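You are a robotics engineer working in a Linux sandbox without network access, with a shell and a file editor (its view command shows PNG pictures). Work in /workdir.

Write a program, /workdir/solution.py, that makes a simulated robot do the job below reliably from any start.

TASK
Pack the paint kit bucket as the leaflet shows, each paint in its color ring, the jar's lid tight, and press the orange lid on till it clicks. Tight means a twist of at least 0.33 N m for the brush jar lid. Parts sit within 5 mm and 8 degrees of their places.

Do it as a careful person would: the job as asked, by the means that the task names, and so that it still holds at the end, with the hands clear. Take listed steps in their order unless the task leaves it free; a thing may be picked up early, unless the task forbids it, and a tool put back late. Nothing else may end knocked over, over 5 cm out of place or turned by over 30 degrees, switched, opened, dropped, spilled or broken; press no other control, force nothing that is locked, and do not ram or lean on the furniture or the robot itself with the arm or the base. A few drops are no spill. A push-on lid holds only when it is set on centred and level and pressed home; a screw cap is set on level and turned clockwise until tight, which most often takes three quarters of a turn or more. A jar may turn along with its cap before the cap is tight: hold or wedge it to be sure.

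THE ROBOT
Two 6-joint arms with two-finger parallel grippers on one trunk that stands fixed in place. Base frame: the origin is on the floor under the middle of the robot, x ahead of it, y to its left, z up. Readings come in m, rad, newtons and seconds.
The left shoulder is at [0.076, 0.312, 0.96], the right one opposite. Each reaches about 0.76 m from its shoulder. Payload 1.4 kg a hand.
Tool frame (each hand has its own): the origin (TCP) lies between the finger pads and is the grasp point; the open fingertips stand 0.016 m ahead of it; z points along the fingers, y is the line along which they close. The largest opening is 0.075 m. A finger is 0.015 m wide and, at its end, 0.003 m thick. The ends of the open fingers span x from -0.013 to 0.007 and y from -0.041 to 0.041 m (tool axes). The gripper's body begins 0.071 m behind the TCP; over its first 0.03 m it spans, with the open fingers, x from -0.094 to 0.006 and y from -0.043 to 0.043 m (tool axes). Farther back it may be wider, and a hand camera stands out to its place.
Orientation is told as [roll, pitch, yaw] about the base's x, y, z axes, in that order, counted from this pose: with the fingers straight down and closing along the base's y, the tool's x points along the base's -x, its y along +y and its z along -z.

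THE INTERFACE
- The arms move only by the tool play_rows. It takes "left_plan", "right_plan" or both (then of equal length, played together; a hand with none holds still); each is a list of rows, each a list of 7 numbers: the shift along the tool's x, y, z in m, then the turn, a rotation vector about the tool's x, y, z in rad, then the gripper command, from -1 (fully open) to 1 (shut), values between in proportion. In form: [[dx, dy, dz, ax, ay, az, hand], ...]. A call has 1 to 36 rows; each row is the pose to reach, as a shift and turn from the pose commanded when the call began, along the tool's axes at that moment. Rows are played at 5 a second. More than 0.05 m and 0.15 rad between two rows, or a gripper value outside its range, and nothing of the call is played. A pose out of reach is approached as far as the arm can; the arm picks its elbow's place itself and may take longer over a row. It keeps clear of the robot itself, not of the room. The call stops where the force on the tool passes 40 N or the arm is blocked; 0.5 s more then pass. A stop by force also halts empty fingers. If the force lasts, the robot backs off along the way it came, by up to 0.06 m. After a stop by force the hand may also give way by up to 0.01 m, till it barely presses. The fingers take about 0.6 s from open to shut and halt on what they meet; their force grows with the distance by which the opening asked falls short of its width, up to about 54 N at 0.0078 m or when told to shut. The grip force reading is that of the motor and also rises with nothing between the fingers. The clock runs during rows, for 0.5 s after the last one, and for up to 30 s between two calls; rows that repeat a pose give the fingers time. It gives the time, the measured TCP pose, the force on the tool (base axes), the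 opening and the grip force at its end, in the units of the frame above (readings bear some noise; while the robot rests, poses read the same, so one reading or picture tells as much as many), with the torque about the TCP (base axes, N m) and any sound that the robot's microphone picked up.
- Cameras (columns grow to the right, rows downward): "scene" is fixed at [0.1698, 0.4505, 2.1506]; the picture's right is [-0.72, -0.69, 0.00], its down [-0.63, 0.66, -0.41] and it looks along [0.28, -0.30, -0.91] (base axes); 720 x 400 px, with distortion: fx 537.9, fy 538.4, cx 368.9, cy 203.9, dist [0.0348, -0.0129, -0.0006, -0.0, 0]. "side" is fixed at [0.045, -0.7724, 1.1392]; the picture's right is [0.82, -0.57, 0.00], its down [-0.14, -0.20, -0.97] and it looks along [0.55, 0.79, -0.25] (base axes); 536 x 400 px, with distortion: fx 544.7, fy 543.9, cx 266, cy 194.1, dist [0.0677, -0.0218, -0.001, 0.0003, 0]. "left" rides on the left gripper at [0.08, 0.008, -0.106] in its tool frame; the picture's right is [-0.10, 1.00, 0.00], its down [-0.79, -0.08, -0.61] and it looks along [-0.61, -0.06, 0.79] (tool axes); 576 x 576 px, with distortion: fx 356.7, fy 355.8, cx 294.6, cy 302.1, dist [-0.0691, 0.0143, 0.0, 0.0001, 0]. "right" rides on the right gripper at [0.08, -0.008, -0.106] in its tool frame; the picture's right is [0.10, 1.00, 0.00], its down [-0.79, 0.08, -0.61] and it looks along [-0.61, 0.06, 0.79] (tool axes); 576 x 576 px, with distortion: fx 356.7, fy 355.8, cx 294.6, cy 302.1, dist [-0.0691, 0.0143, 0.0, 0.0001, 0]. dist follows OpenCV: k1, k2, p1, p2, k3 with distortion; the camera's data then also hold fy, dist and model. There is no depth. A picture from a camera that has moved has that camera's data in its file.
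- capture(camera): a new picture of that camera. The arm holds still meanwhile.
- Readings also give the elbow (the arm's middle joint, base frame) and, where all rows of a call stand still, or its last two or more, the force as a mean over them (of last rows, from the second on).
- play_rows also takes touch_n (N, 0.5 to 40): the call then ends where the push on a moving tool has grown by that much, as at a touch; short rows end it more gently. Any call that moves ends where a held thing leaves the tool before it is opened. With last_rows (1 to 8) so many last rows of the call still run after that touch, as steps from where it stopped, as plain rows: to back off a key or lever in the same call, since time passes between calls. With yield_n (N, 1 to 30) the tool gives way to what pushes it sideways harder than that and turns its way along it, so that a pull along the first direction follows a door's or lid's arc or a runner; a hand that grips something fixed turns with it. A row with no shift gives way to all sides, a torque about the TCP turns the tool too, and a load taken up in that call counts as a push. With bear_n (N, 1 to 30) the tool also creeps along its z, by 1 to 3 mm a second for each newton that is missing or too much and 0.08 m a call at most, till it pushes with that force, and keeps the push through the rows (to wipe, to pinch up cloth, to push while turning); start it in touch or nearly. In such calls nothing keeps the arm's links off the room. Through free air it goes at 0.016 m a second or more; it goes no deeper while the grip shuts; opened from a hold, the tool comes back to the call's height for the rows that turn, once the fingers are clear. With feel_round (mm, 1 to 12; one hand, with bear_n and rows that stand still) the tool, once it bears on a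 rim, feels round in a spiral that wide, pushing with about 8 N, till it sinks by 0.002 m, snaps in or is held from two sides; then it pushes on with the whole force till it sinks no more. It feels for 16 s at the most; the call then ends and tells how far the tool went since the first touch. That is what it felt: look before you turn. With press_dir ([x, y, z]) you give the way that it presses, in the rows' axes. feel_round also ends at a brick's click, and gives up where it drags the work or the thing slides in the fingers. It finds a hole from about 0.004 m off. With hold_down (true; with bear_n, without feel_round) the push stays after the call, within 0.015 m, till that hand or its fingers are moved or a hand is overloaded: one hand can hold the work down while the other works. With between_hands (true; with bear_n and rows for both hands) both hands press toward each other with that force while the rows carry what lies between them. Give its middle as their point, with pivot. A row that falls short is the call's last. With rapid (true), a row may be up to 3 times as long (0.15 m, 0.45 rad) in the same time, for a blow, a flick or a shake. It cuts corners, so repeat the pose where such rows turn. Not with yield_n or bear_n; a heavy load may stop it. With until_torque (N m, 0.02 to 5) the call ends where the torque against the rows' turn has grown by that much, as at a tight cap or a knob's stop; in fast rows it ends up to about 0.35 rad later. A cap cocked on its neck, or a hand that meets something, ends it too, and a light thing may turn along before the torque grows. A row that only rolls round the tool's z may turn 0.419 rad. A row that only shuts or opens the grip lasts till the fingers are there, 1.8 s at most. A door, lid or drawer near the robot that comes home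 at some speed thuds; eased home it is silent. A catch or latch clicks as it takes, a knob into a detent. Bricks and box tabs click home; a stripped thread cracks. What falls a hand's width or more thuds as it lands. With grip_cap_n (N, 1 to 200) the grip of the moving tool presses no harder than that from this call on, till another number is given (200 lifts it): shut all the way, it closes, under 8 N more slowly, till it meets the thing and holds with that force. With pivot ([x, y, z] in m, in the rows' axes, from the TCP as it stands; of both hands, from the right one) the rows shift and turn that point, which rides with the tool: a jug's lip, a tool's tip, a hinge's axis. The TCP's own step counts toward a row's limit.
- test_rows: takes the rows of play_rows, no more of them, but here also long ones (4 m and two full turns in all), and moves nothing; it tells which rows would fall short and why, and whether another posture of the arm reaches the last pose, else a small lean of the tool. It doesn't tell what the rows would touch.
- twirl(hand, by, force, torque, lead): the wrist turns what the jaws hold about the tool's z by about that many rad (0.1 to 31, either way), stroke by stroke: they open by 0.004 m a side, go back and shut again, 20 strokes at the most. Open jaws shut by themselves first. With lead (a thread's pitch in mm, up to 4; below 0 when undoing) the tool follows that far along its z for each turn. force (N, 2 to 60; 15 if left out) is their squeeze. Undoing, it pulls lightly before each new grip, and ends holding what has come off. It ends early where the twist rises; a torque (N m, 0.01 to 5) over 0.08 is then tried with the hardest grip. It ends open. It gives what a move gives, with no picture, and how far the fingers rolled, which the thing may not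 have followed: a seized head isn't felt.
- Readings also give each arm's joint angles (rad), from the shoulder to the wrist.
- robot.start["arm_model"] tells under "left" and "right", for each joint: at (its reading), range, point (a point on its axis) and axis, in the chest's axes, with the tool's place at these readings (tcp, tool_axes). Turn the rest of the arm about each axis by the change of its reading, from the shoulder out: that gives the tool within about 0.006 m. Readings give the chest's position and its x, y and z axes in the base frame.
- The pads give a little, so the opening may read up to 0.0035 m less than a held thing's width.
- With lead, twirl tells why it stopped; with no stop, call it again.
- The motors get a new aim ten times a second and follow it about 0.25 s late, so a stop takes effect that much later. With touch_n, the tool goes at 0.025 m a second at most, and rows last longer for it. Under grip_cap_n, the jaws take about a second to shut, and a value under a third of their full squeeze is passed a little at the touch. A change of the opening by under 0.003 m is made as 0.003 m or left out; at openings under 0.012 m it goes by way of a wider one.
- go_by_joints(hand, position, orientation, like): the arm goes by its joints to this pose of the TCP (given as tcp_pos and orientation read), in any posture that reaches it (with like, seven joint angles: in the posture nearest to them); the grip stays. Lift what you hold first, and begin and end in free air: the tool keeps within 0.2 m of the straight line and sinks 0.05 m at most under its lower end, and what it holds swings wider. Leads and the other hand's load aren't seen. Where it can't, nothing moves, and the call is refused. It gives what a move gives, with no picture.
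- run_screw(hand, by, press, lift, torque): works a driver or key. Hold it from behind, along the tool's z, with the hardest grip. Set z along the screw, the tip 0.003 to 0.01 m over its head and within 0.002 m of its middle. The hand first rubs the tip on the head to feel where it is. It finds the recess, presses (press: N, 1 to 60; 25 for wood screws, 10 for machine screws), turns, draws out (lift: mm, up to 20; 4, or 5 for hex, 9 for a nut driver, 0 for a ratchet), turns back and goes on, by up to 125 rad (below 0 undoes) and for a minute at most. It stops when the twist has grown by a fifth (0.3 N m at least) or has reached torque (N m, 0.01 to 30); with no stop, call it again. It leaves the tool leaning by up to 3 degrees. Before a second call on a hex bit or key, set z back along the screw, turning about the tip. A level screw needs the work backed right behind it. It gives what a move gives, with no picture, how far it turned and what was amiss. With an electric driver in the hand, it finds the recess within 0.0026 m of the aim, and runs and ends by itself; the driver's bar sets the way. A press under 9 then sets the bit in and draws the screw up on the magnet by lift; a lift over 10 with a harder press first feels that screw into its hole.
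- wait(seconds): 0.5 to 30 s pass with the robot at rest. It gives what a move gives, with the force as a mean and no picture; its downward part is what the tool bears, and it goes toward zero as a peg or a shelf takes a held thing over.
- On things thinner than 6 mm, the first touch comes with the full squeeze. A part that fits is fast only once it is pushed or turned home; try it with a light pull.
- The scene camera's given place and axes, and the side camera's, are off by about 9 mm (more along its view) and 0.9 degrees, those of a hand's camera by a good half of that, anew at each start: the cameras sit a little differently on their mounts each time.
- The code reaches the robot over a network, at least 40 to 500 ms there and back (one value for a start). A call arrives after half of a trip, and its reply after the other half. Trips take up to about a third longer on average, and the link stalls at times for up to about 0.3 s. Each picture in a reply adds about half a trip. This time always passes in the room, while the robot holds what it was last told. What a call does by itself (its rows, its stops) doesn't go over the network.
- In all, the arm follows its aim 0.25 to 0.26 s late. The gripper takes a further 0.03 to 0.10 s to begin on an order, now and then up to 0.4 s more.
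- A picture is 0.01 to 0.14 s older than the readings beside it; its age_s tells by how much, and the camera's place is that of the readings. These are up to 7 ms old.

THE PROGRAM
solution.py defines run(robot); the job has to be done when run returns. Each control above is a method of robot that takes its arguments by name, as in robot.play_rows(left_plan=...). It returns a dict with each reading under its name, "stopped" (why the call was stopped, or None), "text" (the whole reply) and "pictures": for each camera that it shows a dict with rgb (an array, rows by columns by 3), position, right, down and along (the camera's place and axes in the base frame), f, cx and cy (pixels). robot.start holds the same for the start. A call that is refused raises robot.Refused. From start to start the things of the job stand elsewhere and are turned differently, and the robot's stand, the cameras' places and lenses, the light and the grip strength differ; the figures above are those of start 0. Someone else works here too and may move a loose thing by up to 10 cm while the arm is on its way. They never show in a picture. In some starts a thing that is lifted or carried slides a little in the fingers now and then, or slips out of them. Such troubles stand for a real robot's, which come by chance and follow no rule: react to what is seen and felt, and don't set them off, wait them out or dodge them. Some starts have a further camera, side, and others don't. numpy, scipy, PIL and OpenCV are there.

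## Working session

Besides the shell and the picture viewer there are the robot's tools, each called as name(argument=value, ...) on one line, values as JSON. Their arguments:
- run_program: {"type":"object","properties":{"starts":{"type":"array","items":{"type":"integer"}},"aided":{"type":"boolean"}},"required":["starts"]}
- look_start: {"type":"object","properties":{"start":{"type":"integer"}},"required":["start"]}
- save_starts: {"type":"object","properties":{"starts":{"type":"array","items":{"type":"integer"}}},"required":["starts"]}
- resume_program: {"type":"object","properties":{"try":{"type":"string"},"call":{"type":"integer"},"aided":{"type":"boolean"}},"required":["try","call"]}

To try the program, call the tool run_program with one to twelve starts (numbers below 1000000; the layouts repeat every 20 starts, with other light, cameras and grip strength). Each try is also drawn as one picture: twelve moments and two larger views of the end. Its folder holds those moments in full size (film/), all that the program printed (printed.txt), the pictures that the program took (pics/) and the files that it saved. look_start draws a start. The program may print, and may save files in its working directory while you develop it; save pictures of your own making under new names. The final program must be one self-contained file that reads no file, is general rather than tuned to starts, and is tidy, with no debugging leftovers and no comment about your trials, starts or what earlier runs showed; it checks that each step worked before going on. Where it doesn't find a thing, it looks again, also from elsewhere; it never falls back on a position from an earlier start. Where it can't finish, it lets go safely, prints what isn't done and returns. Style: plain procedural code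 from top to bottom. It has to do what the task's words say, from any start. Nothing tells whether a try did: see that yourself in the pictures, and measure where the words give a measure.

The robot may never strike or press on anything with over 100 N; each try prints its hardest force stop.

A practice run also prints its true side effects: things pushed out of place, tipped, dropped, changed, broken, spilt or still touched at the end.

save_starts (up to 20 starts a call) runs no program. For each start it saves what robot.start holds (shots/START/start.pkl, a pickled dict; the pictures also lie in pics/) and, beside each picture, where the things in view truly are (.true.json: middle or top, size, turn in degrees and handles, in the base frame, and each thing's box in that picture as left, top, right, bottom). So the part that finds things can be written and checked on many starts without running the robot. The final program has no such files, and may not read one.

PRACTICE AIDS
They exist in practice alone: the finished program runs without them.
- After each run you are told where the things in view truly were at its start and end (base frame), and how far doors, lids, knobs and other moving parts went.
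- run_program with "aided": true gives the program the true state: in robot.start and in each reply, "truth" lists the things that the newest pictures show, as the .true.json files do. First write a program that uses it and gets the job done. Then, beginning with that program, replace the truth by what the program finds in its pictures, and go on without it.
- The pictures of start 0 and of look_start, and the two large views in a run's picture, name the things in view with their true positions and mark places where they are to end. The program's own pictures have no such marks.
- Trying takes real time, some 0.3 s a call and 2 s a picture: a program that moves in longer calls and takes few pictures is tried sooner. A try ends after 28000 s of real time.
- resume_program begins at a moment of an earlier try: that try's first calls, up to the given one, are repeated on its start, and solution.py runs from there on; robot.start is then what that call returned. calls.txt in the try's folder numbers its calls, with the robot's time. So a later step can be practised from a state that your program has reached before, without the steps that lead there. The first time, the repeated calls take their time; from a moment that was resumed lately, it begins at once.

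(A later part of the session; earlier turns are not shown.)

```bash
cd /workdir && cat src/h_carry.py
```

```text
# ---------------------------------------------------------------- taking and setting down

POISED = 7 * MM
PECKS = np.array([(0, 0, 0), (0, 0, 0), (-2.5, 0, 0), (0, 2.5, 0), (2.5, 0, 0), (0, -2.5, 0),
                  (-3, 3, 0), (3, 3, 0), (3, -3, 0), (-3, -3, 0)]) * MM


def lifted(w, arm, T, heights, pace=0.5):
    """Takes the tool straight through the pose T raised by each height."""
    path = [q for q in column(w, arm, T, heights, arm.q) if q is not None]
    return bool(path) and travel(w, arm, path, pace)


def approach(w, name, plan):
    """Brings the open fingers round a thing, by a look from above it and one from close by. Returns whether they are there."""
    arm, thing = plan.arm, w.things[name]
    start = thing.T
    grasp = inv(start) @ plan.tool
    others = known(w, ["mat", *family(w, name)])
    space = min(clearance(arm, plan.tool, plan.opening, others), 8 * MM)
    make_way(w, arm)
    arm.grip = 1 - plan.opening / 0.0375
    if not go_over(w, arm, raised(plan.tool, 0.05)):
        return False
    if not shows(observe(w, arm), family(w, name)):
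        thing.doubted = True
        return False
    if norm(thing.T[:3, 3] - start[:3, 3]) > 0.015 or clearance(arm, thing.T @ grasp, plan.opening, others) < space - 2 * MM:
        return False
    home_in(w, arm, raised(thing.T @ grasp, 0.035), within=2.5 * MM)
    lifted(w, arm, thing.T @ grasp, [0.015, 0])
    for _ in range(3):
        if not shows(observe(w, arm), family(w, name), 0.3) or norm(thing.T[:3, 3] - start[:3, 3]) > 0.02:
            lifted(w, arm, arm.T, [0.025, 0.05])
            thing.doubted = True
            return False
        if norm(miss_of(arm, thing.T @ grasp, PAD)[:3]) < 2 * MM:
            break
        if norm(home_in(w, arm, thing.T @ grasp, PAD, 1.2 * MM)[:3]) < 1.5 * MM:
            break
    return True


def clasp(w, plan):
    """Shuts the fingers. Unless they stop at the planned width, they open again and withdraw."""
    ease(w, plan.arm)
    set_fingers(w, plan.arm, 0)
    if max(plan.width - 0.008, MM) < plan.arm.opening < plan.width + 0.003:
        plan.arm.width, plan.arm.shut = plan.width, plan.arm.opening
        return True
    set_fingers(w, plan.arm, plan.opening)
    lifted(w, plan.arm, plan.arm.T, [0.025, 0.05])
    return False


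def take(w, name, plan):
    """Grips a thing. Returns whether the fingers hold it."""
    arm, thing = plan.arm, w.things[name]
    grasp = inv(thing.T) @ plan.tool
    if not approach(w, name, plan):
        return False
    held = inv(arm.T) @ thing.T
    if not clasp(w, plan):
        loosen(w, thing.slot, 0.005 * ON_MAT)
        return False
    put(w, name, arm.name, arm.T @ clamped(held, grasp), IN_HAND)
    arm.holds = name
    return True


def clamped(held, grasp):
    """A thing's pose in the tool frame once the pads have centred it and squared it up."""
    pinched = apply(grasp, PAD)
    across = held[:3, :3] @ grasp[:3, 1]
    R = turn(np.cross(across, Y)) @ held[:3, :3]
    return frame(apply(held, pinched) * [1, 0, 1] - R @ pinched, R)


def goal_of(w, arm, seat, height):
    """The tool's pose that brings the held thing to a height over its seat."""
    return raised(seat_pose(w, seat), height) @ inv(w.things[arm.holds].T) @ arm.T


def short_of(w, arm, seat, height):
    return miss_of(arm, goal_of(w, arm, seat, height), tip_point(w, arm))


def all_clear(w, arm, seat):
    """Looks, and tells whether the thing is still held and all round its seat is as it was."""
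    for onlooker in (arm, other_arm(w, arm)):
        if onlooker is arm or onlooker.watches:
            observe(w, onlooker)
    spot = seat_pose(w, seat)[:3, 3]
    return still_held(arm) and not any(t.doubted and norm(t.T[:3, 3] - spot) < 0.3 for t in known(w))


def line_up(w, arm, seat, height, within):
    """Brings the held thing to a height over its seat, by sight. Returns whether all was clear."""
    for _ in range(4):
        if not all_clear(w, arm, seat):
            return False
        if norm(short_of(w, arm, seat, height) * [1, 1, 0.2, 0.03, 0.03, 0.03]) < within:
            break
        home_in(w, arm, goal_of(w, arm, seat, height), tip_point(w, arm), 0.8 * within)
    return True


def height_over(w, arm, seat):
    return -short_of(w, arm, seat, 0)[2]


def lower(w, arm, seat):
    """Lowers the held thing straight down, feeling first whether it goes into its seat. Returns whether it did."""
    def sinks(depth, need):
        lifted(w, arm, arm.T, [max(seat.entry - depth, seat.drop - 3 * MM) - height_over(w, arm, seat)], 0.06)
        if depth > 0.01:
            look(w, arm.name)
        return height_over(w, arm, seat) < seat.entry - need

    if seat.entry and not (sinks(0.009, 0.004) and sinks(0.016, min(0.007, 0.55 * seat.entry))):
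        return False
    for _ in range(2):
        left = height_over(w, arm, seat) - seat.drop
        if left > 2 * MM:
            lifted(w, arm, arm.T, -between(0, min(left + 2 * MM, 0.06), 1 + int(left / 0.02)), 0.3 if seat.entry else 0.15)
    return height_over(w, arm, seat) < seat.drop + 0.012


def peck(w, arm, seat):
    """Tries the held thing on its seat, then round it, learning from each touch. Returns whether it went in."""
    for aside in PECKS:
        aim = seat_on(seat.parent, frame(aside * (0.55 if arm.holds == "cap" else 1)) @ seat.local)
        if not line_up(w, arm, aim, seat.entry + POISED, 1.2 * MM if seat.entry else 3.5 * MM):
            break
        if lower(w, arm, seat):
            return True
        ease(w, arm)
        if abs(height_over(w, arm, seat) - seat.entry) < 5 * MM:
            touches(w, arm.holds, seat.parent, seat.local[2, 3] + seat.entry)
        lifted(w, arm, arm.T, [seat.entry + POISED - height_over(w, arm, seat)])
    return False


def bring_in(w, arm, seat):
    """Takes the held thing into a seat without letting go. Returns the seat as it was used, or None if it failed."""
    thing = w.things[arm.holds]
    things = known(w, family(w, thing.name))
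    merit, turned, drop = leaving(w, arm, thing.name, seat, things, (inv(thing.T) @ arm.T)[None], np.array([arm.width]))
    seat = seat_on(seat.parent, seat.local @ turned[0], seat.entry, drop[0], hidden=seat.hidden)
    shaft = apply(raised(seat_pose(w, seat), np.arange(0, 0.14, 0.02)), thing.skin[::4])
    near = [apply(t.T, t.skin)[:, 2].max() for t in things if room([t], shaft).min() < 0.02]
    over, poised = max(near, default=0) - seat_pose(w, seat)[2, 3] + 0.025, seat.entry + POISED
    make_way(w, arm)
    if merit[0] < -4 * MM or not go_over(w, arm, goal_of(w, arm, seat, over)):
        return None
    post = watch_pose(w, arm, seat) if seat.hidden else None
    if post is not None:
        other_arm(w, arm).watches = go_over(w, other_arm(w, arm), post)
    if not all_clear(w, arm, seat):
        return None
    home_in(w, arm, goal_of(w, arm, seat, over - 0.008), tip_point(w, arm), 2.5 * MM)
    lifted(w, arm, goal_of(w, arm, seat, 0), np.linspace(over - 0.008, poised, 2 + int((over - poised) / 0.03))[1:])
    if peck(w, arm, seat):
        return seat
    ease(w, arm)
    lifted(w, arm, arm.T, np.linspace(0, over - poised, 4)[1:])
    return None


def let_go(w, arm, seat):
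    """Opens the fingers a little and lifts them off. Returns whether what they held is seen to stay in the seat."""
    thing, arm.holds = w.things[arm.holds], None
    if seat.parent:
        put(w, thing.name, seat.parent, seat_pose(w, seat), IN_SEAT)
    else:
        put(w, thing.name, None, upright(thing.T), 2 * ON_MAT)
    ease(w, arm)
    set_fingers(w, arm, arm.width + (0.004 if seat.parent == "tray" else 0.007))
    lifted(w, arm, arm.T, [0.02, 0.045])
    thing.doubted = missing(w, observe(w, arm), thing)
    return not thing.doubted


def set_down(w, arm, seat):
    """Puts the held thing in a seat and lets go. Returns whether it is seen to stand there."""
    seat = bring_in(w, arm, seat)
    return seat is not None and let_go(w, arm, seat)


def free_spots(w, name, things, hand):
    """Poses on the mat with room for a thing, the roomiest and handiest first."""
    mat, skin = w.things["mat"], w.things[name].skin
    grid = np.mgrid[mat.low[0]:mat.high[0]:0.006, mat.low[1]:mat.high[1]:0.012, 0:1].reshape(3, -1).T
    turns = spin(Z, np.array([0, -np.pi / 2, np.pi / 2] if name.startswith("brush") else [0.0]))
    T = (frame(apply(mat.T, grid) * [1, 1, 0])[:, None] @ turns).reshape(-1, 4, 4)
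    far = norm(T[:, :2, 3] - w.arms[hand].points[0, :2])
    T, far = T[far < 0.56], far[far < 0.56]
    P = apply(T, skin[::1 + len(skin) // 40])
    space = room([t for t in things if t.name != "mat"], P).min(1)
    inner = apply(inv(mat.T), 0.7 * P + 0.3 * T[:, None, :3, 3])
    good = (space > 7 * MM) & vacant(w, name, T[:, :3, 3]) & (np.abs(inner[..., :2]) < mat.high[:2]).all((1, 2))
    spots = []
    for spot in T[good][np.argsort((np.maximum(far, 0.4) - 8 * np.minimum(space, 0.025))[good])]:
        if all(norm(spot[:3, 3] - other[:3, 3]) > 0.05 or norm(spot[:3, 0] - other[:3, 0]) > 1 for other in spots):
            spots.append(spot)
    return spots


def stopover(w, name, seat, now, then):
    """A free spot that a thing can be brought to among the things now, and later be taken from to its seat."""
    holds = holds_now(w, name, now)
    best, best_merit = None, 0
    for hand in HANDS:
        for spot in free_spots(w, name, now + then, hand)[:6]:
            first = plan_carry(w, name, holds, seat_on(None, spot), now)
            onward = plan_carry(w, name, holds_on(w, name, spot, then), seat, then) if first or best_merit < 1 else None
            merit = onward and (first.merit + onward.merit if first else 0.1 * onward.merit)
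            if merit and merit > best_merit:
                best, best_merit = seat_on(None, spot), merit
    if best is None:
        raise RuntimeError(f"no way was found to bring the {name} to its place")
    return best


def seated(w, name, seat):
    """Whether a thing is known to sit in a seat."""
    thing = w.things[name]
    off = gap(alike(name, seat_pose(w, seat)), thing.T) * [1, 1, 1, 1, 1, name in TURNS] * (0.5 if name in HOLES else 1)
    return thing.parent == seat.parent and not thing.doubted and norm(off[0, :3]) < 4.5 * MM and norm(off[:, 3:]).min() < 6.5 * DEG


def carry(w, name, choose_seat):
    """Brings a thing to the seat that choose_seat gives, by way of a free spot where no hand can do it in one go."""
    for _ in range(10):
        settle_doubts(w)
        things, goal = known(w, family(w, name)), choose_seat(w, name)
        if seated(w, name, goal):
            return
        holds = holds_now(w, name, things)
        seat, plan = goal, plan_carry(w, name, holds, goal, things)
        if not plan:
            seat = stopover(w, name, goal, things, things)
            plan = plan_carry(w, name, holds, seat, things)
        if not plan:
            break
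        if (plan.arm.holds or take(w, name, plan)) and set_down(w, plan.arm, seat) and seat is goal and not seat.parent:
            return
    raise RuntimeError(f"the {name} could not be brought to its place")
```

```bash
cd /workdir && cat src/b_shapes.py src/d_sight.py
```

```text
# ---------------------------------------------------------------- the parts of the kit (sizes in mm)

GREY, WHITE, BLACK = (125, 125, 125), (190, 189, 187), (45, 45, 48)
WOOD, SLATE, ORANGE, TEAL = (175, 145, 105), (80, 88, 97), (200, 100, 52), (62, 139, 149)
PAINTS = dict(yellow=(180, 155, 52), orange=(195, 104, 45), red=(175, 56, 53),
              purple=(98, 66, 135), blue=(57, 92, 168), green=(62, 114, 69))
HOLES = dict(jar=(-36, -68, 22.3), varnish=(38, -68, 19.3),
             yellow=(-39, -23, 16.3), orange=(-39, 23, 16.3), red=(-39, 69, 16.3),
             purple=(39, -23, 16.3), blue=(39, 23, 16.3), green=(39, 69, 16.3))
LYING = frame((0, 0, 8 * MM), turn(-X * np.pi / 2))


def solid(colour, hx, hy, r, z0, z1, x=0, y=0, holes=(), T=np.eye(4), edges="tbs"):
    """An upright prism over a rounded rectangle. edges names its visible outlines: top, bottom, sides."""
    hx, hy, r, z0, z1, x, y = np.array([hx, hy, r, z0, z1, x, y]) * MM
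    a = np.linspace(0, 2 * np.pi, 24, endpoint=False)
    n = np.c_[np.cos(a), np.sin(a), 0 * a]
    d = np.abs(n[:, 0]) * (hx - r) + np.abs(n[:, 1]) * (hy - r) + r + n[:, 0] * x + n[:, 1] * y
    return Record(colour=np.array(colour, float), half=np.array([hx, hy]), r=r, z0=z0, z1=z1, mid=np.array([x, y]),
                  holes=holes, edges=edges, T=T, normals=np.r_[n, [Z, -Z]], offsets=np.r_[d, z1, -z0])


def disc(colour, r, z0, z1, x=0, y=0, **more):
    return solid(colour, r, r, r, z0, z1, x, y, **more)


def kit_shapes():
    """The solids of each thing, about the middle of its foot, with y along its length."""
    def bore(name, edges):
        x, y, r = HOLES[name]
        return disc((95, 75, 55), r, 4, 200, x, y, edges=edges)

    def well(edges):
        return solid(WHITE, 70, 100.5, 22, 4, 200, edges=edges)

    def mouth(edges):
        return disc((52, 64, 72), 17.6, 3, 200, edges=edges)

    shade = np.multiply(SLATE, 0.7)
    shapes = dict(
        mat=[solid(GREY, 191, 440.4, 0, -3, 0, edges="t")],
        lid=[solid(ORANGE, 84, 114, 35.5, 0, 14.6), solid(ORANGE, 7, 44.7, 3, 14.6, 39)],
        caddy=[solid(WOOD, 66, 96, 20.5, 0, 28.5, holes=[bore(n, "" if n in PAINTS else "t") for n in HOLES]),
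               solid(WOOD, 5.1, 40, 3.2, 28.5, 84),
               *[disc(c, 21.5, 28.5, 28.9, *HOLES[n][:2], holes=[bore(n, "t")], edges="t") for n, c in PAINTS.items()]],
        tray=[solid(SLATE, 74.5, 104.5, 27, 0, 12,
                    holes=[*[solid(shade, 15.6, 77.6, 0, 3, 200, x, edges="t") for x in (-46, 46)],
                           *[disc(shade, 17.7, 3, 200, 0, y, edges="t") for y in (-66, 66)]]),
              solid(SLATE, 4.4, 27.8, 1, 12, 34)],
        bucket=[solid(WHITE, 79.2, 109.7, 31, 92, 135.5, edges="ts",
                      holes=[solid(WHITE, 76.6, 107.1, 28.5, 98.5, 200, edges="t"), well("")]),
                solid(WHITE, 72, 102.5, 24, 0, 98.5, holes=[well("tb")], edges="bs")],
        cap=[disc(TEAL, 22.5, 0, 15, edges="bs"), disc(TEAL, 22, 15, 16, edges="t")])
    for k in "12":
        shapes["brush " + k] = [disc(WOOD, 7.9, -75.3, 25.5, T=LYING), solid(BLACK, 13, 8, 1, 25.5, 63, T=LYING, edges="bs"),
                                solid(BLACK, 13, 1.2, 1, 63, 75, T=LYING, edges="t")]
    for k in "12":
        shapes["dauber " + k] = [disc((180, 164, 85), 16, 0, 12), disc(WOOD, 7, 12, 30)]
    for name, c in reversed(PAINTS.items()):
        shapes[name] = [disc(np.multiply(c, 0.7), 15, 0, 14.4, edges="bs"), disc(WHITE, 15, 14.4, 39.4),
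                        disc(c, 15, 39.4, 56, edges="s"), disc(c, 13, 56, 82, edges="ts")]
    shapes["varnish"] = [disc(WHITE, 18, 0, 12, edges="bs"), disc(BLACK, 18, 12, 15.2, edges="tb"),
                         disc(WHITE, 18, 15.2, 39, edges="s"), disc(BLACK, 18, 39, 43.3, edges="tb"),
                         disc(WHITE, 18, 43.3, 59, edges="s"), disc(WHITE, 16, 59, 61.5, edges=""), disc(BLACK, 16, 61.5, 82)]
    shapes["jar"] = [disc((88, 106, 116), 21, 0, 62, holes=[mouth("")], edges="bs"),
                     disc((135, 165, 190), 19.4, 62, 76, holes=[mouth("t")], edges="ts")]
    return shapes


def outline(s, step):
    """Points round a solid's cross-section, with their outward normals."""
    core = s.half - s.r
    P, N = [], []
    for k, corner in enumerate([(1, 1), (-1, 1), (-1, -1), (1, -1)]):
        if s.r > 2 * MM:
            m = max(1, round(s.r * np.pi / 2 / step))
            a = (k + (np.arange(m) + 0.5) / m) * np.pi / 2
            N.append(np.c_[np.cos(a), np.sin(a)])
            P.append(corner * core + s.r * N[-1])
        m = int(2 * core[k % 2] / step)
        n = np.array([np.cos((k + 1) * np.pi / 2), np.sin((k + 1) * np.pi / 2)])
        t = ((np.arange(m) + 0.5) / max(m, 1) * 2 - 1) * core[k % 2]
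        N.append(np.tile(n, (m, 1)))
        P.append(n * s.half + t[:, None] * [-n[1], n[0]])
    return np.concatenate(P) + s.mid, np.concatenate(N)


def skin_of(shape):
    """Points spread over a thing's sides."""
    P = []
    for s in shape:
        ring = outline(s, min(12 * MM, s.half.min()))[0] if s.z1 - s.z0 > MM else np.zeros((0, 2))
        for z in np.linspace(s.z0, s.z1, 2 + int((s.z1 - s.z0) / 0.03)):
            P.append(apply(s.T, np.c_[ring, np.full(len(ring), z)]))
    return np.concatenate(P)


def outside(s, x, y, z):
    """How far points lie outside a solid; negative inside."""
    u, v = np.abs(x - s.mid[0]) - (s.half[0] - s.r), np.abs(y - s.mid[1]) - (s.half[1] - s.r)
    side = np.sqrt(np.maximum(u, 0) ** 2 + np.maximum(v, 0) ** 2) + np.minimum(np.maximum(u, v), 0) - s.r
    ends = np.maximum(s.z0 - z, z - s.z1)
    d = np.sqrt(np.maximum(side, 0) ** 2 + np.maximum(ends, 0) ** 2) + np.minimum(np.maximum(side, ends), 0)
    for hole in s.holes:
        d = np.maximum(d, -outside(hole, x, y, z))
    return d


def room(things, P, far=0.04):
    """How far points P (..., 3) lie from the nearest of these things, up to far."""
    points = np.ascontiguousarray(P.reshape(-1, 3).T)
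    d = np.full(points.shape[1], far)
    for t in things:
        skin = apply(t.T, t.skin)
        low, high = skin.min(0) - far, skin.max(0) + far
        k = np.flatnonzero((points[1] > low[1]) & (points[1] < high[1]) & (points[2] < high[2]))
        k = k[(points[0, k] > low[0]) & (points[0, k] < high[0])]
        for s in t.shape if len(k) else ():
            T = inv(t.T @ s.T)
            d[k] = np.minimum(d[k], outside(s, *(T[:3, :3] @ points[:, k] + T[:3, 3:])))
    return d.reshape(P.shape[:-1])


def span(s, eye, D):
    """Where rays enter and leave a solid, and the normals that face them there."""
    slope = D @ s.normals.T
    t = (s.offsets - s.normals @ eye) / np.where(np.abs(slope) < 1e-9, 1e-9, slope)
    near, far = np.where(slope < 0, t, -9.0), np.where(slope < 0, 9.0, t)
    return near.max(1), far.min(1), s.normals[near.argmax(1)], -s.normals[far.argmin(1)]


def cast(things, eye, D):
    """Distance, expected colour and owner of what unit rays D from the eye meet first."""
    depth, owner = np.full(len(D), 9.0), np.full(len(D), -1)
    colour = np.tile([110.0, 135.0, 118.0] if any(t.name == "mat" for t in things) else np.array(GREY, float), (len(D), 1))
    for index, thing in enumerate(things):
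        for s in thing.shape:
            T = thing.T @ s.T
            origin, along = apply(inv(T), eye), D @ T[:3, :3]
            mid, size = np.r_[s.mid, (s.z0 + s.z1) / 2] - origin, norm(np.r_[s.half, (s.z1 - s.z0) / 2])
            k = np.flatnonzero((mid @ mid - (along @ mid) ** 2 < size ** 2) & (along @ mid > -size))
            if not len(k):
                continue
            t0, t1, n, _ = span(s, origin, along[k])
            c = np.tile(s.colour, (len(k), 1))
            for hole in s.holes:
                h0, h1, _, wall = span(hole, origin, along[k])
                m = (h0 <= t0 + 1e-6) & (h1 > t0)
                t0[m], n[m], c[m] = h1[m], wall[m], hole.colour
            m = (t0 < t1) & (t0 > 0) & (t0 < depth[k])
            light = 0.72 + 0.28 * (n[m] @ T[2, :3])
            depth[k[m]], colour[k[m]], owner[k[m]] = t0[m], c[m] * light[:, None], index
    return depth, colour, owner


def edges_of(thing, eye, step):
    """Points and tangents, in the thing's own frame, of the edges that may show from the eye."""
    P, D = [], []
    for s in thing.shape:
        e = apply(inv(thing.T @ s.T), eye)[:2]
        points, tangents = [np.zeros((0, 3))], [np.zeros((0, 3))]
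        for part in (s, *s.holes):
            p, n = outline(part, step)
            for letter, z in (("t", min(part.z1, s.z1)), ("b", part.z0)):
                if letter in part.edges:
                    points.append(np.c_[p, np.full(len(p), z)])
                    tangents.append(np.c_[-n[:, 1], n[:, 0], np.zeros(len(p))])
            corners = np.array([(1, 1), (-1, 1), (-1, -1), (1, -1)]) * (part.half - part.r) + part.mid
            v, ahead = corners - e, np.arctan2(*(part.mid - e)[::-1])
            for side in (1, -1) if "s" in part.edges and norm(v).min() > part.r * 1.05 else ():
                a = wrap(np.arctan2(v[:, 1], v[:, 0]) - ahead) + side * np.arcsin(part.r / norm(v))
                i = np.argmax(side * a)
                q = corners[i] + side * part.r * np.array([-np.sin(a[i] + ahead), np.cos(a[i] + ahead)])
                m = max(1, int((part.z1 - part.z0) / step))
                points.append(np.c_[np.tile(q, (m, 1)), part.z0 + (np.arange(m) + 0.5) / m * (part.z1 - part.z0)])
                tangents.append(np.tile(Z, (m, 1)))
        P.append(apply(s.T, np.concatenate(points)))
        D.append(np.concatenate(tangents) @ s.T[:3, :3].T)
    return np.concatenate(P), np.concatenate(D)
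# ---------------------------------------------------------------- pictures

FINGER = np.array([(-42.5, 1.3, -31.1), (-16.5, -0.2, -0.9), (-4.2, -0.1, 13.4), (5.8, 0, 13.7),
                   (7.3, 2.2, 13.3), (8, 6.6, -15), (8.7, 20.8, -50.9)]) * MM
FINGER_ROOT = np.array([(-66, 2, -57), (8.7, 24, -58), (8.7, 26, -72), (8.7, 2, -72), (-66, 2, -72)]) * MM
BODY = np.array([[(x, y, z) for x in xs for y in (-half, half) for z in zs]
                 for xs, half, zs in (((-90, 10), 62, (-70, -100)), ((-90, 10), 45, (-100, -260)), ((0, 100), 28, (-90, -150)))]) * MM


def camera_frame(picture):
    return frame(picture["position"], turn(rotvec(np.c_[picture["right"], picture["down"], picture["along"]])))


def project(pic, C, P):
    """Pixels of points P for the picture's lens standing at C."""
    Q = ((P - C[:3, 3]) @ C[:3, :3]).astype(P.dtype)
    z = np.maximum(Q[..., 2], 1e-3)
    x, y = Q[..., 0] / z, Q[..., 1] / z
    k1, k2, p1, p2 = pic.dist[:4].tolist()
    r = np.minimum(x * x + y * y, 2.0)
    g = 1 + k1 * r + k2 * r * r
    return np.stack([x * g + 2 * p1 * x * y + p2 * (r + 2 * x * x),
                     y * g + 2 * p2 * x * y + p1 * (r + 2 * y * y)], -1) * np.diag(pic.K)[:2] + pic.K[:2, 2]


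def rays(pic, C, uv):
    xy = cv2.undistortPoints(uv.reshape(-1, 1, 2), pic.K, pic.dist)[:, 0]
    return unit(np.c_[xy, np.ones(len(xy))]) @ C[:3, :3].T


def sample(image, uv):
    flat = np.asarray(uv, np.float32).reshape(len(uv), -1, 2)
    return cv2.remap(image, flat, None, cv2.INTER_LINEAR, borderMode=cv2.BORDER_REPLICATE).reshape(uv.shape[:-1] + image.shape[2:])


def tone(rgb):
    """Log brightness and two log colour ratios: steps in them do not depend on exposure or colour cast."""
    g = np.log(np.asarray(rgb, np.float32) + 10)
    return np.stack([0.7 * g.mean(-1), g[..., 0] - g[..., 1], (g[..., 0] + g[..., 1]) / 2 - g[..., 2]], -1)


def on_fingers(P, opening):
    """Points given for one finger, with y from its pad outward, placed on both."""
    return [(P + Y * opening / 2) * [1, side, 1] for side in (1, -1)]


def prepare(w, camera, picture):
    """A picture made ready for matching, with the grippers masked out."""
    image = cv2.GaussianBlur(picture["rgb"].astype(np.float32), (0, 0), 0.6)
    pic = Record(camera=camera, image=image, tones={}, dist=np.array(picture.get("dist", np.zeros(5)), float),
                 K=np.array([[picture["f"], 0, picture["cx"]], [0, picture.get("fy", picture["f"]), picture["cy"]], [0, 0, 1]]))
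    clear = np.zeros(image.shape[:2], np.uint8)
    clear[1:-1, 1:-1] = 1
    if camera in HANDS and w.arms[camera].mount_support < 0.85 and w.arms[camera].opening > 0.07:
        find_mount(w.arms[camera], pic)
    pic.C = camera_node(w, camera, w.x)[0]
    for arm in w.arms.values():
        for part in (*on_fingers(np.r_[FINGER, FINGER_ROOT], arm.opening), *(BODY[:1] if camera == arm.name else BODY)):
            P = apply(arm.T, part)
            if ((P - pic.C[:3, 3]) @ pic.C[:3, 2]).min() > (-1 if camera == arm.name else 0.05):
                cv2.fillConvexPoly(clear, cv2.convexHull(project(pic, pic.C, P).round().astype(np.int32)), 0)
    pic.clear = cv2.erode(clear, np.ones((7, 7), np.uint8)).astype(np.float32)
    return pic


def find_mount(arm, pic):
    """Finds where a hand's camera truly sits from the outline of the open fingers."""
    corners = [between(a, b, 2 * n)[::2] for a, b, n in zip(FINGER, FINGER[1:], (10, 8, 4, 1, 8, 16))]
    tangent = np.concatenate([np.tile(b - a, (len(c), 1)) for a, b, c in zip(FINGER, FINGER[1:], corners)])
    P, D = np.concatenate(on_fingers(np.concatenate(corners), arm.opening)), np.r_[tangent, tangent * [-1, 1, -1]]
    along = unit(project(pic, arm.given_mount, P + 1e-3 * D) - project(pic, arm.given_mount, P))
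    n, grey = np.c_[along[:, 1], -along[:, 0]], pic.image.mean(-1)
    shifts = np.mgrid[-18:19:1.5, -12:13:1.5, -18:19:1.5].reshape(3, -1).T * MM
    uv = project(pic, arm.given_mount, P - shifts[:, None])
    rise = np.clip(np.log((sample(grey, uv + 3 * n) + 10) / (sample(grey, uv - 3 * n) + 10)), -0.2, 0.5)
    d = np.r_[shifts[rise.mean(1).argmax()], 0, 0, 0]
    prior = np.diag(1 / np.square([0.006] * 3 + [0.004] * 3))
    for width in (5, 3, 2, 2):
        uv, s = project(pic, nudged(arm.given_mount, d), P), np.arange(-width - 1, width + 1.1, 0.5)
        line = sample(grey, uv[:, None] + s[:, None] * n[:, None])
        slope = line[:, 2:] - line[:, :-2]
        offset = s[1:-1][slope.argmax(1)]
        weight = np.clip((slope.max(1) - 2) / 4, 0, 1) / (1 + (2 * offset / width) ** 2)
        J = np.stack([((project(pic, nudged(arm.given_mount, d + e), P) - uv) * n).sum(1) / 1e-5 for e in np.eye(6) * 1e-5], 1)
        d = d + np.linalg.solve((J.T * weight) @ J + prior, (J.T * weight) @ offset - prior @ d)
    if weight.mean() > arm.mount_support:
        arm.mount, arm.mount_support = nudged(arm.given_mount, d), weight.mean()


def camera_node(w, camera, x):
    T, G = node_of(w, camera, x)
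    return (T @ w.arms[camera].mount if camera in HANDS else T), G


def visible_edges(pic, C, things, among, count=None):
    """Edge points of things that should show among the others, each with the step in tone expected across it."""
    eye, found = C[:3, 3], []
    for thing in things:
        pitch = np.clip(norm(thing.T[:3, 3] - eye) / pic.K[0, 0] * 3, 3 * MM, 5 * MM) * (1 + 5 * thing.high[1])
        local, tangent = edges_of(thing, eye, pitch)
        P = apply(thing.T, local)
        uv = project(pic, C, P)
        k = np.flatnonzero(((P - eye) @ C[:3, 2] > 0.03) & (sample(pic.clear, uv) > 0.99))
        along = unit(project(pic, C, P[k] + 1e-4 * tangent[k] @ thing.T[:3, :3].T) - uv[k])
        found.append((np.full(len(k), [t.name for t in among].index(thing.name)), local[k], P[k], uv[k], along[:, ::-1] * [-1, 1]))
    who, local, P, uv, n = (np.concatenate(column) for column in zip(*found))
    k, step, owner = np.zeros(0, int), np.zeros((0, 3)), np.zeros((2, 0))
    if len(who):
        hits = cast(among, eye, rays(pic, C, np.r_[uv + 0.8 * n, uv - 0.8 * n]))
        depth, colour, owner = (a.reshape(2, len(who), *a.shape[1:]) for a in hits)
        step, beyond = tone(colour[0]) - tone(colour[1]), depth - norm(P - eye)
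        k = np.flatnonzero((beyond.min(0) > -0.012) & (np.abs(beyond).min(0) < 0.012) & (owner == who).any(0) & (norm(step) > 0.06))
    if count and len(k) > count:
        k = k[np.linspace(0, len(k) - 1, count).astype(int)]
    names = np.array([t.name for t in among])
    return Record(who=names[who[k]], local=local[k], P=P[k], n=n[k], step=step[k], backed=owner.min(0)[k] >= 0)


def likeness(pic, C, P, edges, width):
    """For each set of places P (sets, points, 3) of the edge points, how well the picture agrees, up to 1."""
    if width not in pic.tones:
        pic.tones[width] = tone(cv2.GaussianBlur(pic.image, (0, 0), 0.4 * width))
    uv, n, step = project(pic, C, P.astype(np.float32)), edges.n, edges.step.astype(np.float32)
    seen = sample(pic.tones[width], uv + width * n) - sample(pic.tones[width], uv - width * n)
    like = 2 * np.einsum("spc,pc->sp", seen, step) / (np.einsum("spc,spc->sp", seen, seen) + (step ** 2).sum(-1) + 0.02)
    return (like * sample(pic.clear, uv)).mean(1)


def best_twist(w, pic, C, edges, spread):
    """The small motion of some edge points, drawn from a covariance of twists, that suits the picture best."""
    values, vectors = np.linalg.eigh(spread)
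    root, P = vectors * np.sqrt(np.maximum(values, 0)), edges.P
    stray = max(norm(project(pic, C, P + t[:3] + np.cross(t[3:], P)) - project(pic, C, P)).mean() for t in root.T)
    best, scale = np.zeros(6), 1.2
    while stray * scale > 1.5:
        draws = np.r_[[best], best + scale * w.random.normal(size=(1500 if stray * scale > 6 else 300, 6))]
        twists = draws @ root.T
        moved = apply(frame(twists[:, :3], np.eye(3) + np.cross(np.eye(3), twists[:, None, 3:])), P)
        width = 8 if stray * scale > 20 else 4 if stray * scale > 6 else 2
        best = draws[(likeness(pic, C, moved, edges, width) - 0.002 * (draws ** 2).sum(1)).argmax()]
        scale *= 0.4
    return root @ best


def find_edges(pic, uv, n, step, width):
    """For each point the offset along n of the edge most like the expected one, and how sure that is.

    Shade can make the brighter side the darker one, so such an edge counts too, though less.
    """
    s = np.arange(-width - 2, width + 2.1)
    line = uv[:, None] + s[:, None] * n[:, None]
    rgb = sum(sample(pic.image, line + k * n[:, None, ::-1] * [-1, 1]) for k in (-1.5, 0, 1.5)) / 3
    tones = tone(rgb)
    seen, raw = tones[:, 2:] - tones[:, :-2], norm(rgb[:, 2:] - rgb[:, :-2])
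    size = norm(seen)
    like, shaded = (np.clip(((unit(seen) * unit(step * sign)[:, None]).sum(-1) - 0.3) / 0.6, 0, 1) for sign in (1, [-1, 1, 1]))
    peak = np.pad((raw[:, 1:-1] >= raw[:, :-2]) & (raw[:, 1:-1] > raw[:, 2:]), ((0, 0), (1, 1)))
    wanted = np.clip(0.3 * norm(step), 0.04, 0.25)[:, None]
    score = peak * np.maximum(like, 0.7 * shaded) * size ** 2 / (size ** 2 + wanted ** 2) * (sample(pic.clear, line[:, 1:-1]) > 0.99)
    i = np.clip((score * np.exp(-0.5 * (s[1:-1] / (0.8 * width)) ** 2)).argmax(1), 1, raw.shape[1] - 2)
    k = np.arange(len(uv))
    a, b, c = raw[k, i - 1], raw[k, i], raw[k, i + 1]
    return s[1:-1][i] + np.clip(0.5 * (a - c) / np.minimum(a - 2 * b + c, -1e-6), -0.5, 0.5), score[k, i]


def rough_fit(w, pic):
    """A first guess of the unknowns: the camera is lined up with the scene, then each unsure thing by itself."""
    x, things = w.x.copy(), known(w)
    C, view = camera_node(w, pic.camera, x)
    standing = [t for t in things if t.parent not in HANDS]
    edges = visible_edges(pic, C, standing, things, 250)
    if len(edges.who) > 20:
        G = np.mean([w.things[name].G for name in edges.who], 0) - view
        spread = G @ w.P @ G.T
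        x += w.P @ G.T @ np.linalg.solve(spread + 1e-10 * np.eye(6), best_twist(w, pic, C, edges, spread))
    for thing in things:
        own = w.P[np.ix_(thing.slot, thing.slot)]
        if np.trace(own[:3, :3]) > (1.5 * MM) ** 2:
            refresh(w, x)
            C, G = camera_node(w, pic.camera, x)[0], thing.G[:, thing.slot]
            edges = visible_edges(pic, C, [thing], things, 80)
            if len(edges.who) > 12:
                x[thing.slot] += np.linalg.solve(G, best_twist(w, pic, C, edges, G @ own @ G.T))
    return x


def fit(w, pic):
    """Updates the filter from a picture. Returns the share of each thing's edges that was found, and their number."""
    x, things, widths = rough_fit(w, pic), known(w), (6, 4, 3, 2, 2) if pic.camera in HANDS else (3, 2, 2)
    for i, width in enumerate(widths):
        refresh(w, x)
        C, view = camera_node(w, pic.camera, x)
        if i % 2 == 0:
            edges = visible_edges(pic, C, things, things)
        H, pull, support = np.zeros_like(w.P), np.zeros(len(x)), {}
        for name in np.unique(edges.who):
            k, thing = edges.who == name, w.things[name]
            P, n = apply(thing.T, edges.local[k]), edges.n[k]
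            uv = project(pic, C, P)
            offset, sure = find_edges(pic, uv, n, edges.step[k], width)
            weight = sure / (1 + (offset / (0.4 * width)) ** 2)
            found = (sure > 0.3) & (np.abs(offset) < 0.6 * width)
            count = np.where(found | edges.backed[k], 1, 0.2).sum()
            support[name] = found.sum() / count, round(count)
            weight *= np.clip((support[name][0] - 0.25) / 0.2, 0, 1) / (1 + weight.sum() / 60)
            g = np.stack([((project(pic, C, P + e) - uv) * n).sum(1) / 1e-5 for e in np.eye(3) * 1e-5], 1)
            J, G = np.c_[g, np.cross(P, g)] / 0.8, thing.G - view
            H += G.T @ ((J.T * weight) @ J) @ G
            pull += G.T @ ((J.T * weight) @ offset) / 0.8
        after = np.linalg.solve(np.eye(len(x)) + w.P @ H, w.P)
        x = w.x + after @ (pull + H @ (x - w.x))
    w.x, w.P, pic.C = x, (after + after.T) / 2, camera_node(w, pic.camera, x)[0]
    refresh(w, x)
    return support


def take_picture(w, camera):
    return prepare(w, camera, w.robot.capture(camera=camera)["pictures"][camera])


def leeway(thing):
    """How a thing is apt to shift, per unit of shift: in the fingers, in its seat or on the mat."""
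    if thing.parent in HANDS:
        return np.array([1, 0.1, 1, 3, 20, 3])
    return np.array([1, 1, 1, 12, 12, 12]) * (0.4 if thing.name in PAINTS else 1) if thing.parent else ON_MAT


def matched(support, names):
    """The share of these things' edges that was found."""
    shares, counts = np.array([support[name] for name in names if name in support] + [(0, 1)]).T
    return np.average(shares, weights=counts)


def look(w, camera):
    """Takes a picture and learns from it. What fits badly is given more freedom in a second go."""
    if camera in HANDS:
        loosen(w, w.arms[camera].slots[2], 0.25 * SHAKE)
    for thing in known(w):
        loosen(w, thing.slot, leeway(thing) * (HELD if thing.parent in HANDS else 0.1) * MM)
    pic, before = take_picture(w, camera), (w.x.copy(), w.P.copy())
    pic.support = fit(w, pic)
    poor = [name for name, (share, count) in pic.support.items() if share < 0.4 and count > 15 and name != "mat"]
    if poor:
        first = w.x, w.P, pic.C
        w.x, w.P = before
        for name in poor:
            loosen(w, w.things[name].slot, leeway(w.things[name]) * 5 * MM)
        if camera in HANDS and matched(pic.support, w.things) < 0.45:
            loosen(w, w.arms[camera].slots[2], 3 * SHAKE)
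        refresh(w, w.x)
        second = fit(w, pic)
        if any(matched(second, [name]) > 0.5 for name in poor) and matched(second, w.things) > matched(pic.support, w.things):
            pic.support = second
        else:
            w.x, w.P, pic.C = first
            refresh(w, w.x)
    return pic


# ---------------------------------------------------------------- searching for things

TURNS = {"mat": 2, "lid": 2, "tray": 2, "bucket": 2, "caddy": 1, "brush 1": 1, "brush 2": 1}


def symmetry(name):
    """In how many turns about its upright axis a thing looks the same; 24 stands for round."""
    return TURNS.get(name, 24)


def grey_of(w, pic, C):
    """The tone that the grey mat has in this picture."""
    mat = w.things["mat"]
    P = np.mgrid[-0.18:0.18:0.01, -0.43:0.43:0.01, 0:1].reshape(3, -1).T
    P = apply(mat.T, P) if mat.known else P + [0.58, 0, 0]
    uv = project(pic, C, P[room(known(w, ["mat"]), P) > 0.01])
    uv = uv[sample(pic.clear, uv) > 0.99]
    return np.median(tone(sample(pic.image, uv) if len(uv) > 50 else pic.image.reshape(-1, 3)), 0)


def patches(pic, C, thing, others=()):
    """Points on and closely round a thing, with the tones that they should have with the thing and without it."""
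    uv = project(pic, C, apply(thing.T, thing.skin))
    low, high = np.clip([uv.min(0), uv.max(0)], 0, pic.clear.shape[::-1])
    rim = 0.1 * (high - low).min() + 1
    pitch = np.sqrt(np.prod(high - low + 2 * rim) / (400 if others else 110))
    uv = np.stack(np.meshgrid(*[np.arange(a - rim, b + rim, pitch) for a, b in zip(low, high)]), -1).reshape(-1, 2)
    D = rays(pic, C, uv)
    depth, colour, _ = cast([thing], C[:3, 3], D)
    behind, backdrop, _ = cast(others, C[:3, 3], D)
    own = depth < behind
    glossy = [np.hypot(colour, gloss * (colour.max(1, keepdims=True) > 70)) for gloss in (0, 60, 100)]
    return Record(P=C[:3, 3] + D * np.where(own, depth, -C[2, 3] / np.minimum(D[:, 2], -0.05))[:, None], own=own,
                  present=tone(np.where(own[:, None], glossy, backdrop)) - tone(GREY), absent=tone([backdrop]) - tone(GREY))


def presence(pic, C, P, patch, grey):
    """For each set of places P (sets, points, 3) of the patches, how much better the colours fit with the thing: -1 to 1."""
    uv = project(pic, C, P.astype(np.float32))
    seen, clear = tone(sample(pic.image, uv)) - grey, sample(pic.clear, uv)
    weight = np.where(patch.own, 1, 0.3)
    without, within = ((((seen - model[:, None]) ** 2 @ [0.5, 1, 1]).min(0) * clear + 0.01) @ weight
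                       for model in (patch.absent, patch.present))
    return (without - within) / (without + within)


def vacant(w, name, P, need=0.01):
    """Whether no other thing stands on the points P of the mat."""
    return room(known(w, ["mat", *family(w, name)]), P * [1, 1, 0] + 6 * MM * Z) > need


def search(w, pic, name, centre, radius, rest=np.eye(4)):
    """The pose on the mat, within a radius (x, y) of a centre, in which a thing suits the picture best, and how well."""
    probe, C = Record(**vars(w.things[name])), pic.C
    size = norm(np.ptp(apply(rest, probe.skin), axis=0)[:2]) / 2
    pixel = norm(np.r_[centre, 0] - C[:3, 3]) / pic.K[0, 0]
    pitch = 4 * MM if size < 0.06 else 6 * MM if size < 0.2 else 10 * MM
    width = max(1.5, round(0.8 * pitch / pixel))
    period = 2 * np.pi / (symmetry(name) if rest[2, 2] > 0.9 else 1)
    yaws = np.arange(0, period, 2 * pitch / size) if period > 1 else [0.0]
    tiles = np.ceil(2 * np.array(radius) / (min(60 * pixel, 0.2) * (1 if size < 0.045 else 3)))
    anchors = [c + (np.arange(m) + 0.5 - m / 2) * 2 * r / m for c, r, m in zip(centre, radius, tiles)]
    shifts = np.stack(np.meshgrid(*[np.arange(-r, r, pitch) for r in radius / tiles], [0]), -1).reshape(-1, 3)
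    others, grey, found = known(w, family(w, name)), grey_of(w, pic, C), []
    for anchor in np.stack(np.meshgrid(*anchors, [0]), -1).reshape(-1, 3):
        free = shifts[vacant(w, name, anchor + shifts)]
        for yaw in yaws if len(free) else ():
            probe.T = frame(anchor) @ spin(Z, yaw) @ rest
            edges = visible_edges(pic, C, [probe], [probe], 40 if size < 0.06 else 70)
            if len(edges.who) > 12:
                like = likeness(pic, C, edges.P + free[:, None], edges, width)
                k, patch = np.argsort(-like)[:40], patches(pic, C, probe)
                like = like[k] + presence(pic, C, patch.P + free[k, None], patch, grey) * (name != "mat")
                rival = np.where(norm(free[k] - free[k[like.argmax()]]) > 0.02, like, -9).argmax()
                found += [(like[i], frame(free[k[i]]) @ probe.T) for i in {like.argmax(), rival}]
    best = -9, None
    for _, probe.T in sorted(found, key=lambda f: -f[0])[:10]:
        edges = visible_edges(pic, C, [probe], [probe, *others], 120)
        if len(edges.who) > 12:
            G = follow((np.eye(4), np.zeros((6, 6))), probe.T, np.arange(6), np.zeros(6))[1] * [1, 1, 0, 0, 0, 1 / size] * pitch
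            twist = best_twist(w, pic, C, edges, G @ G.T)
            probe.T = nudged(probe.T, np.r_[twist[:3] + np.cross(twist[3:], probe.T[:3, 3]), twist[3:]])
            in_view = sample(pic.clear, project(pic, C, apply(probe.T, probe.skin))).mean()
            best = max(best, (min(1, in_view / 0.7) * agreement(pic, C, probe, others, grey), probe.T), key=lambda f: f[0])
    return best


def agreement(pic, C, thing, others, grey):
    """How well a thing's edges and colours show in a picture: near 0 if it isn't there, over 1 if it plainly is."""
    edges, patch = visible_edges(pic, C, [thing], [thing, *others], 150), patches(pic, C, thing, others)
    if len(edges.who) < 12:
        return 0.0
    offset, sure = find_edges(pic, project(pic, C, edges.P), edges.n, edges.step, 2)
    share = (sure / (1 + (offset / 1.5) ** 4)).mean()
    return 2 * share if thing.name in ("mat", "bucket") else share + presence(pic, C, patch.P[None], patch, grey)[0]
HELD = 0.7
```

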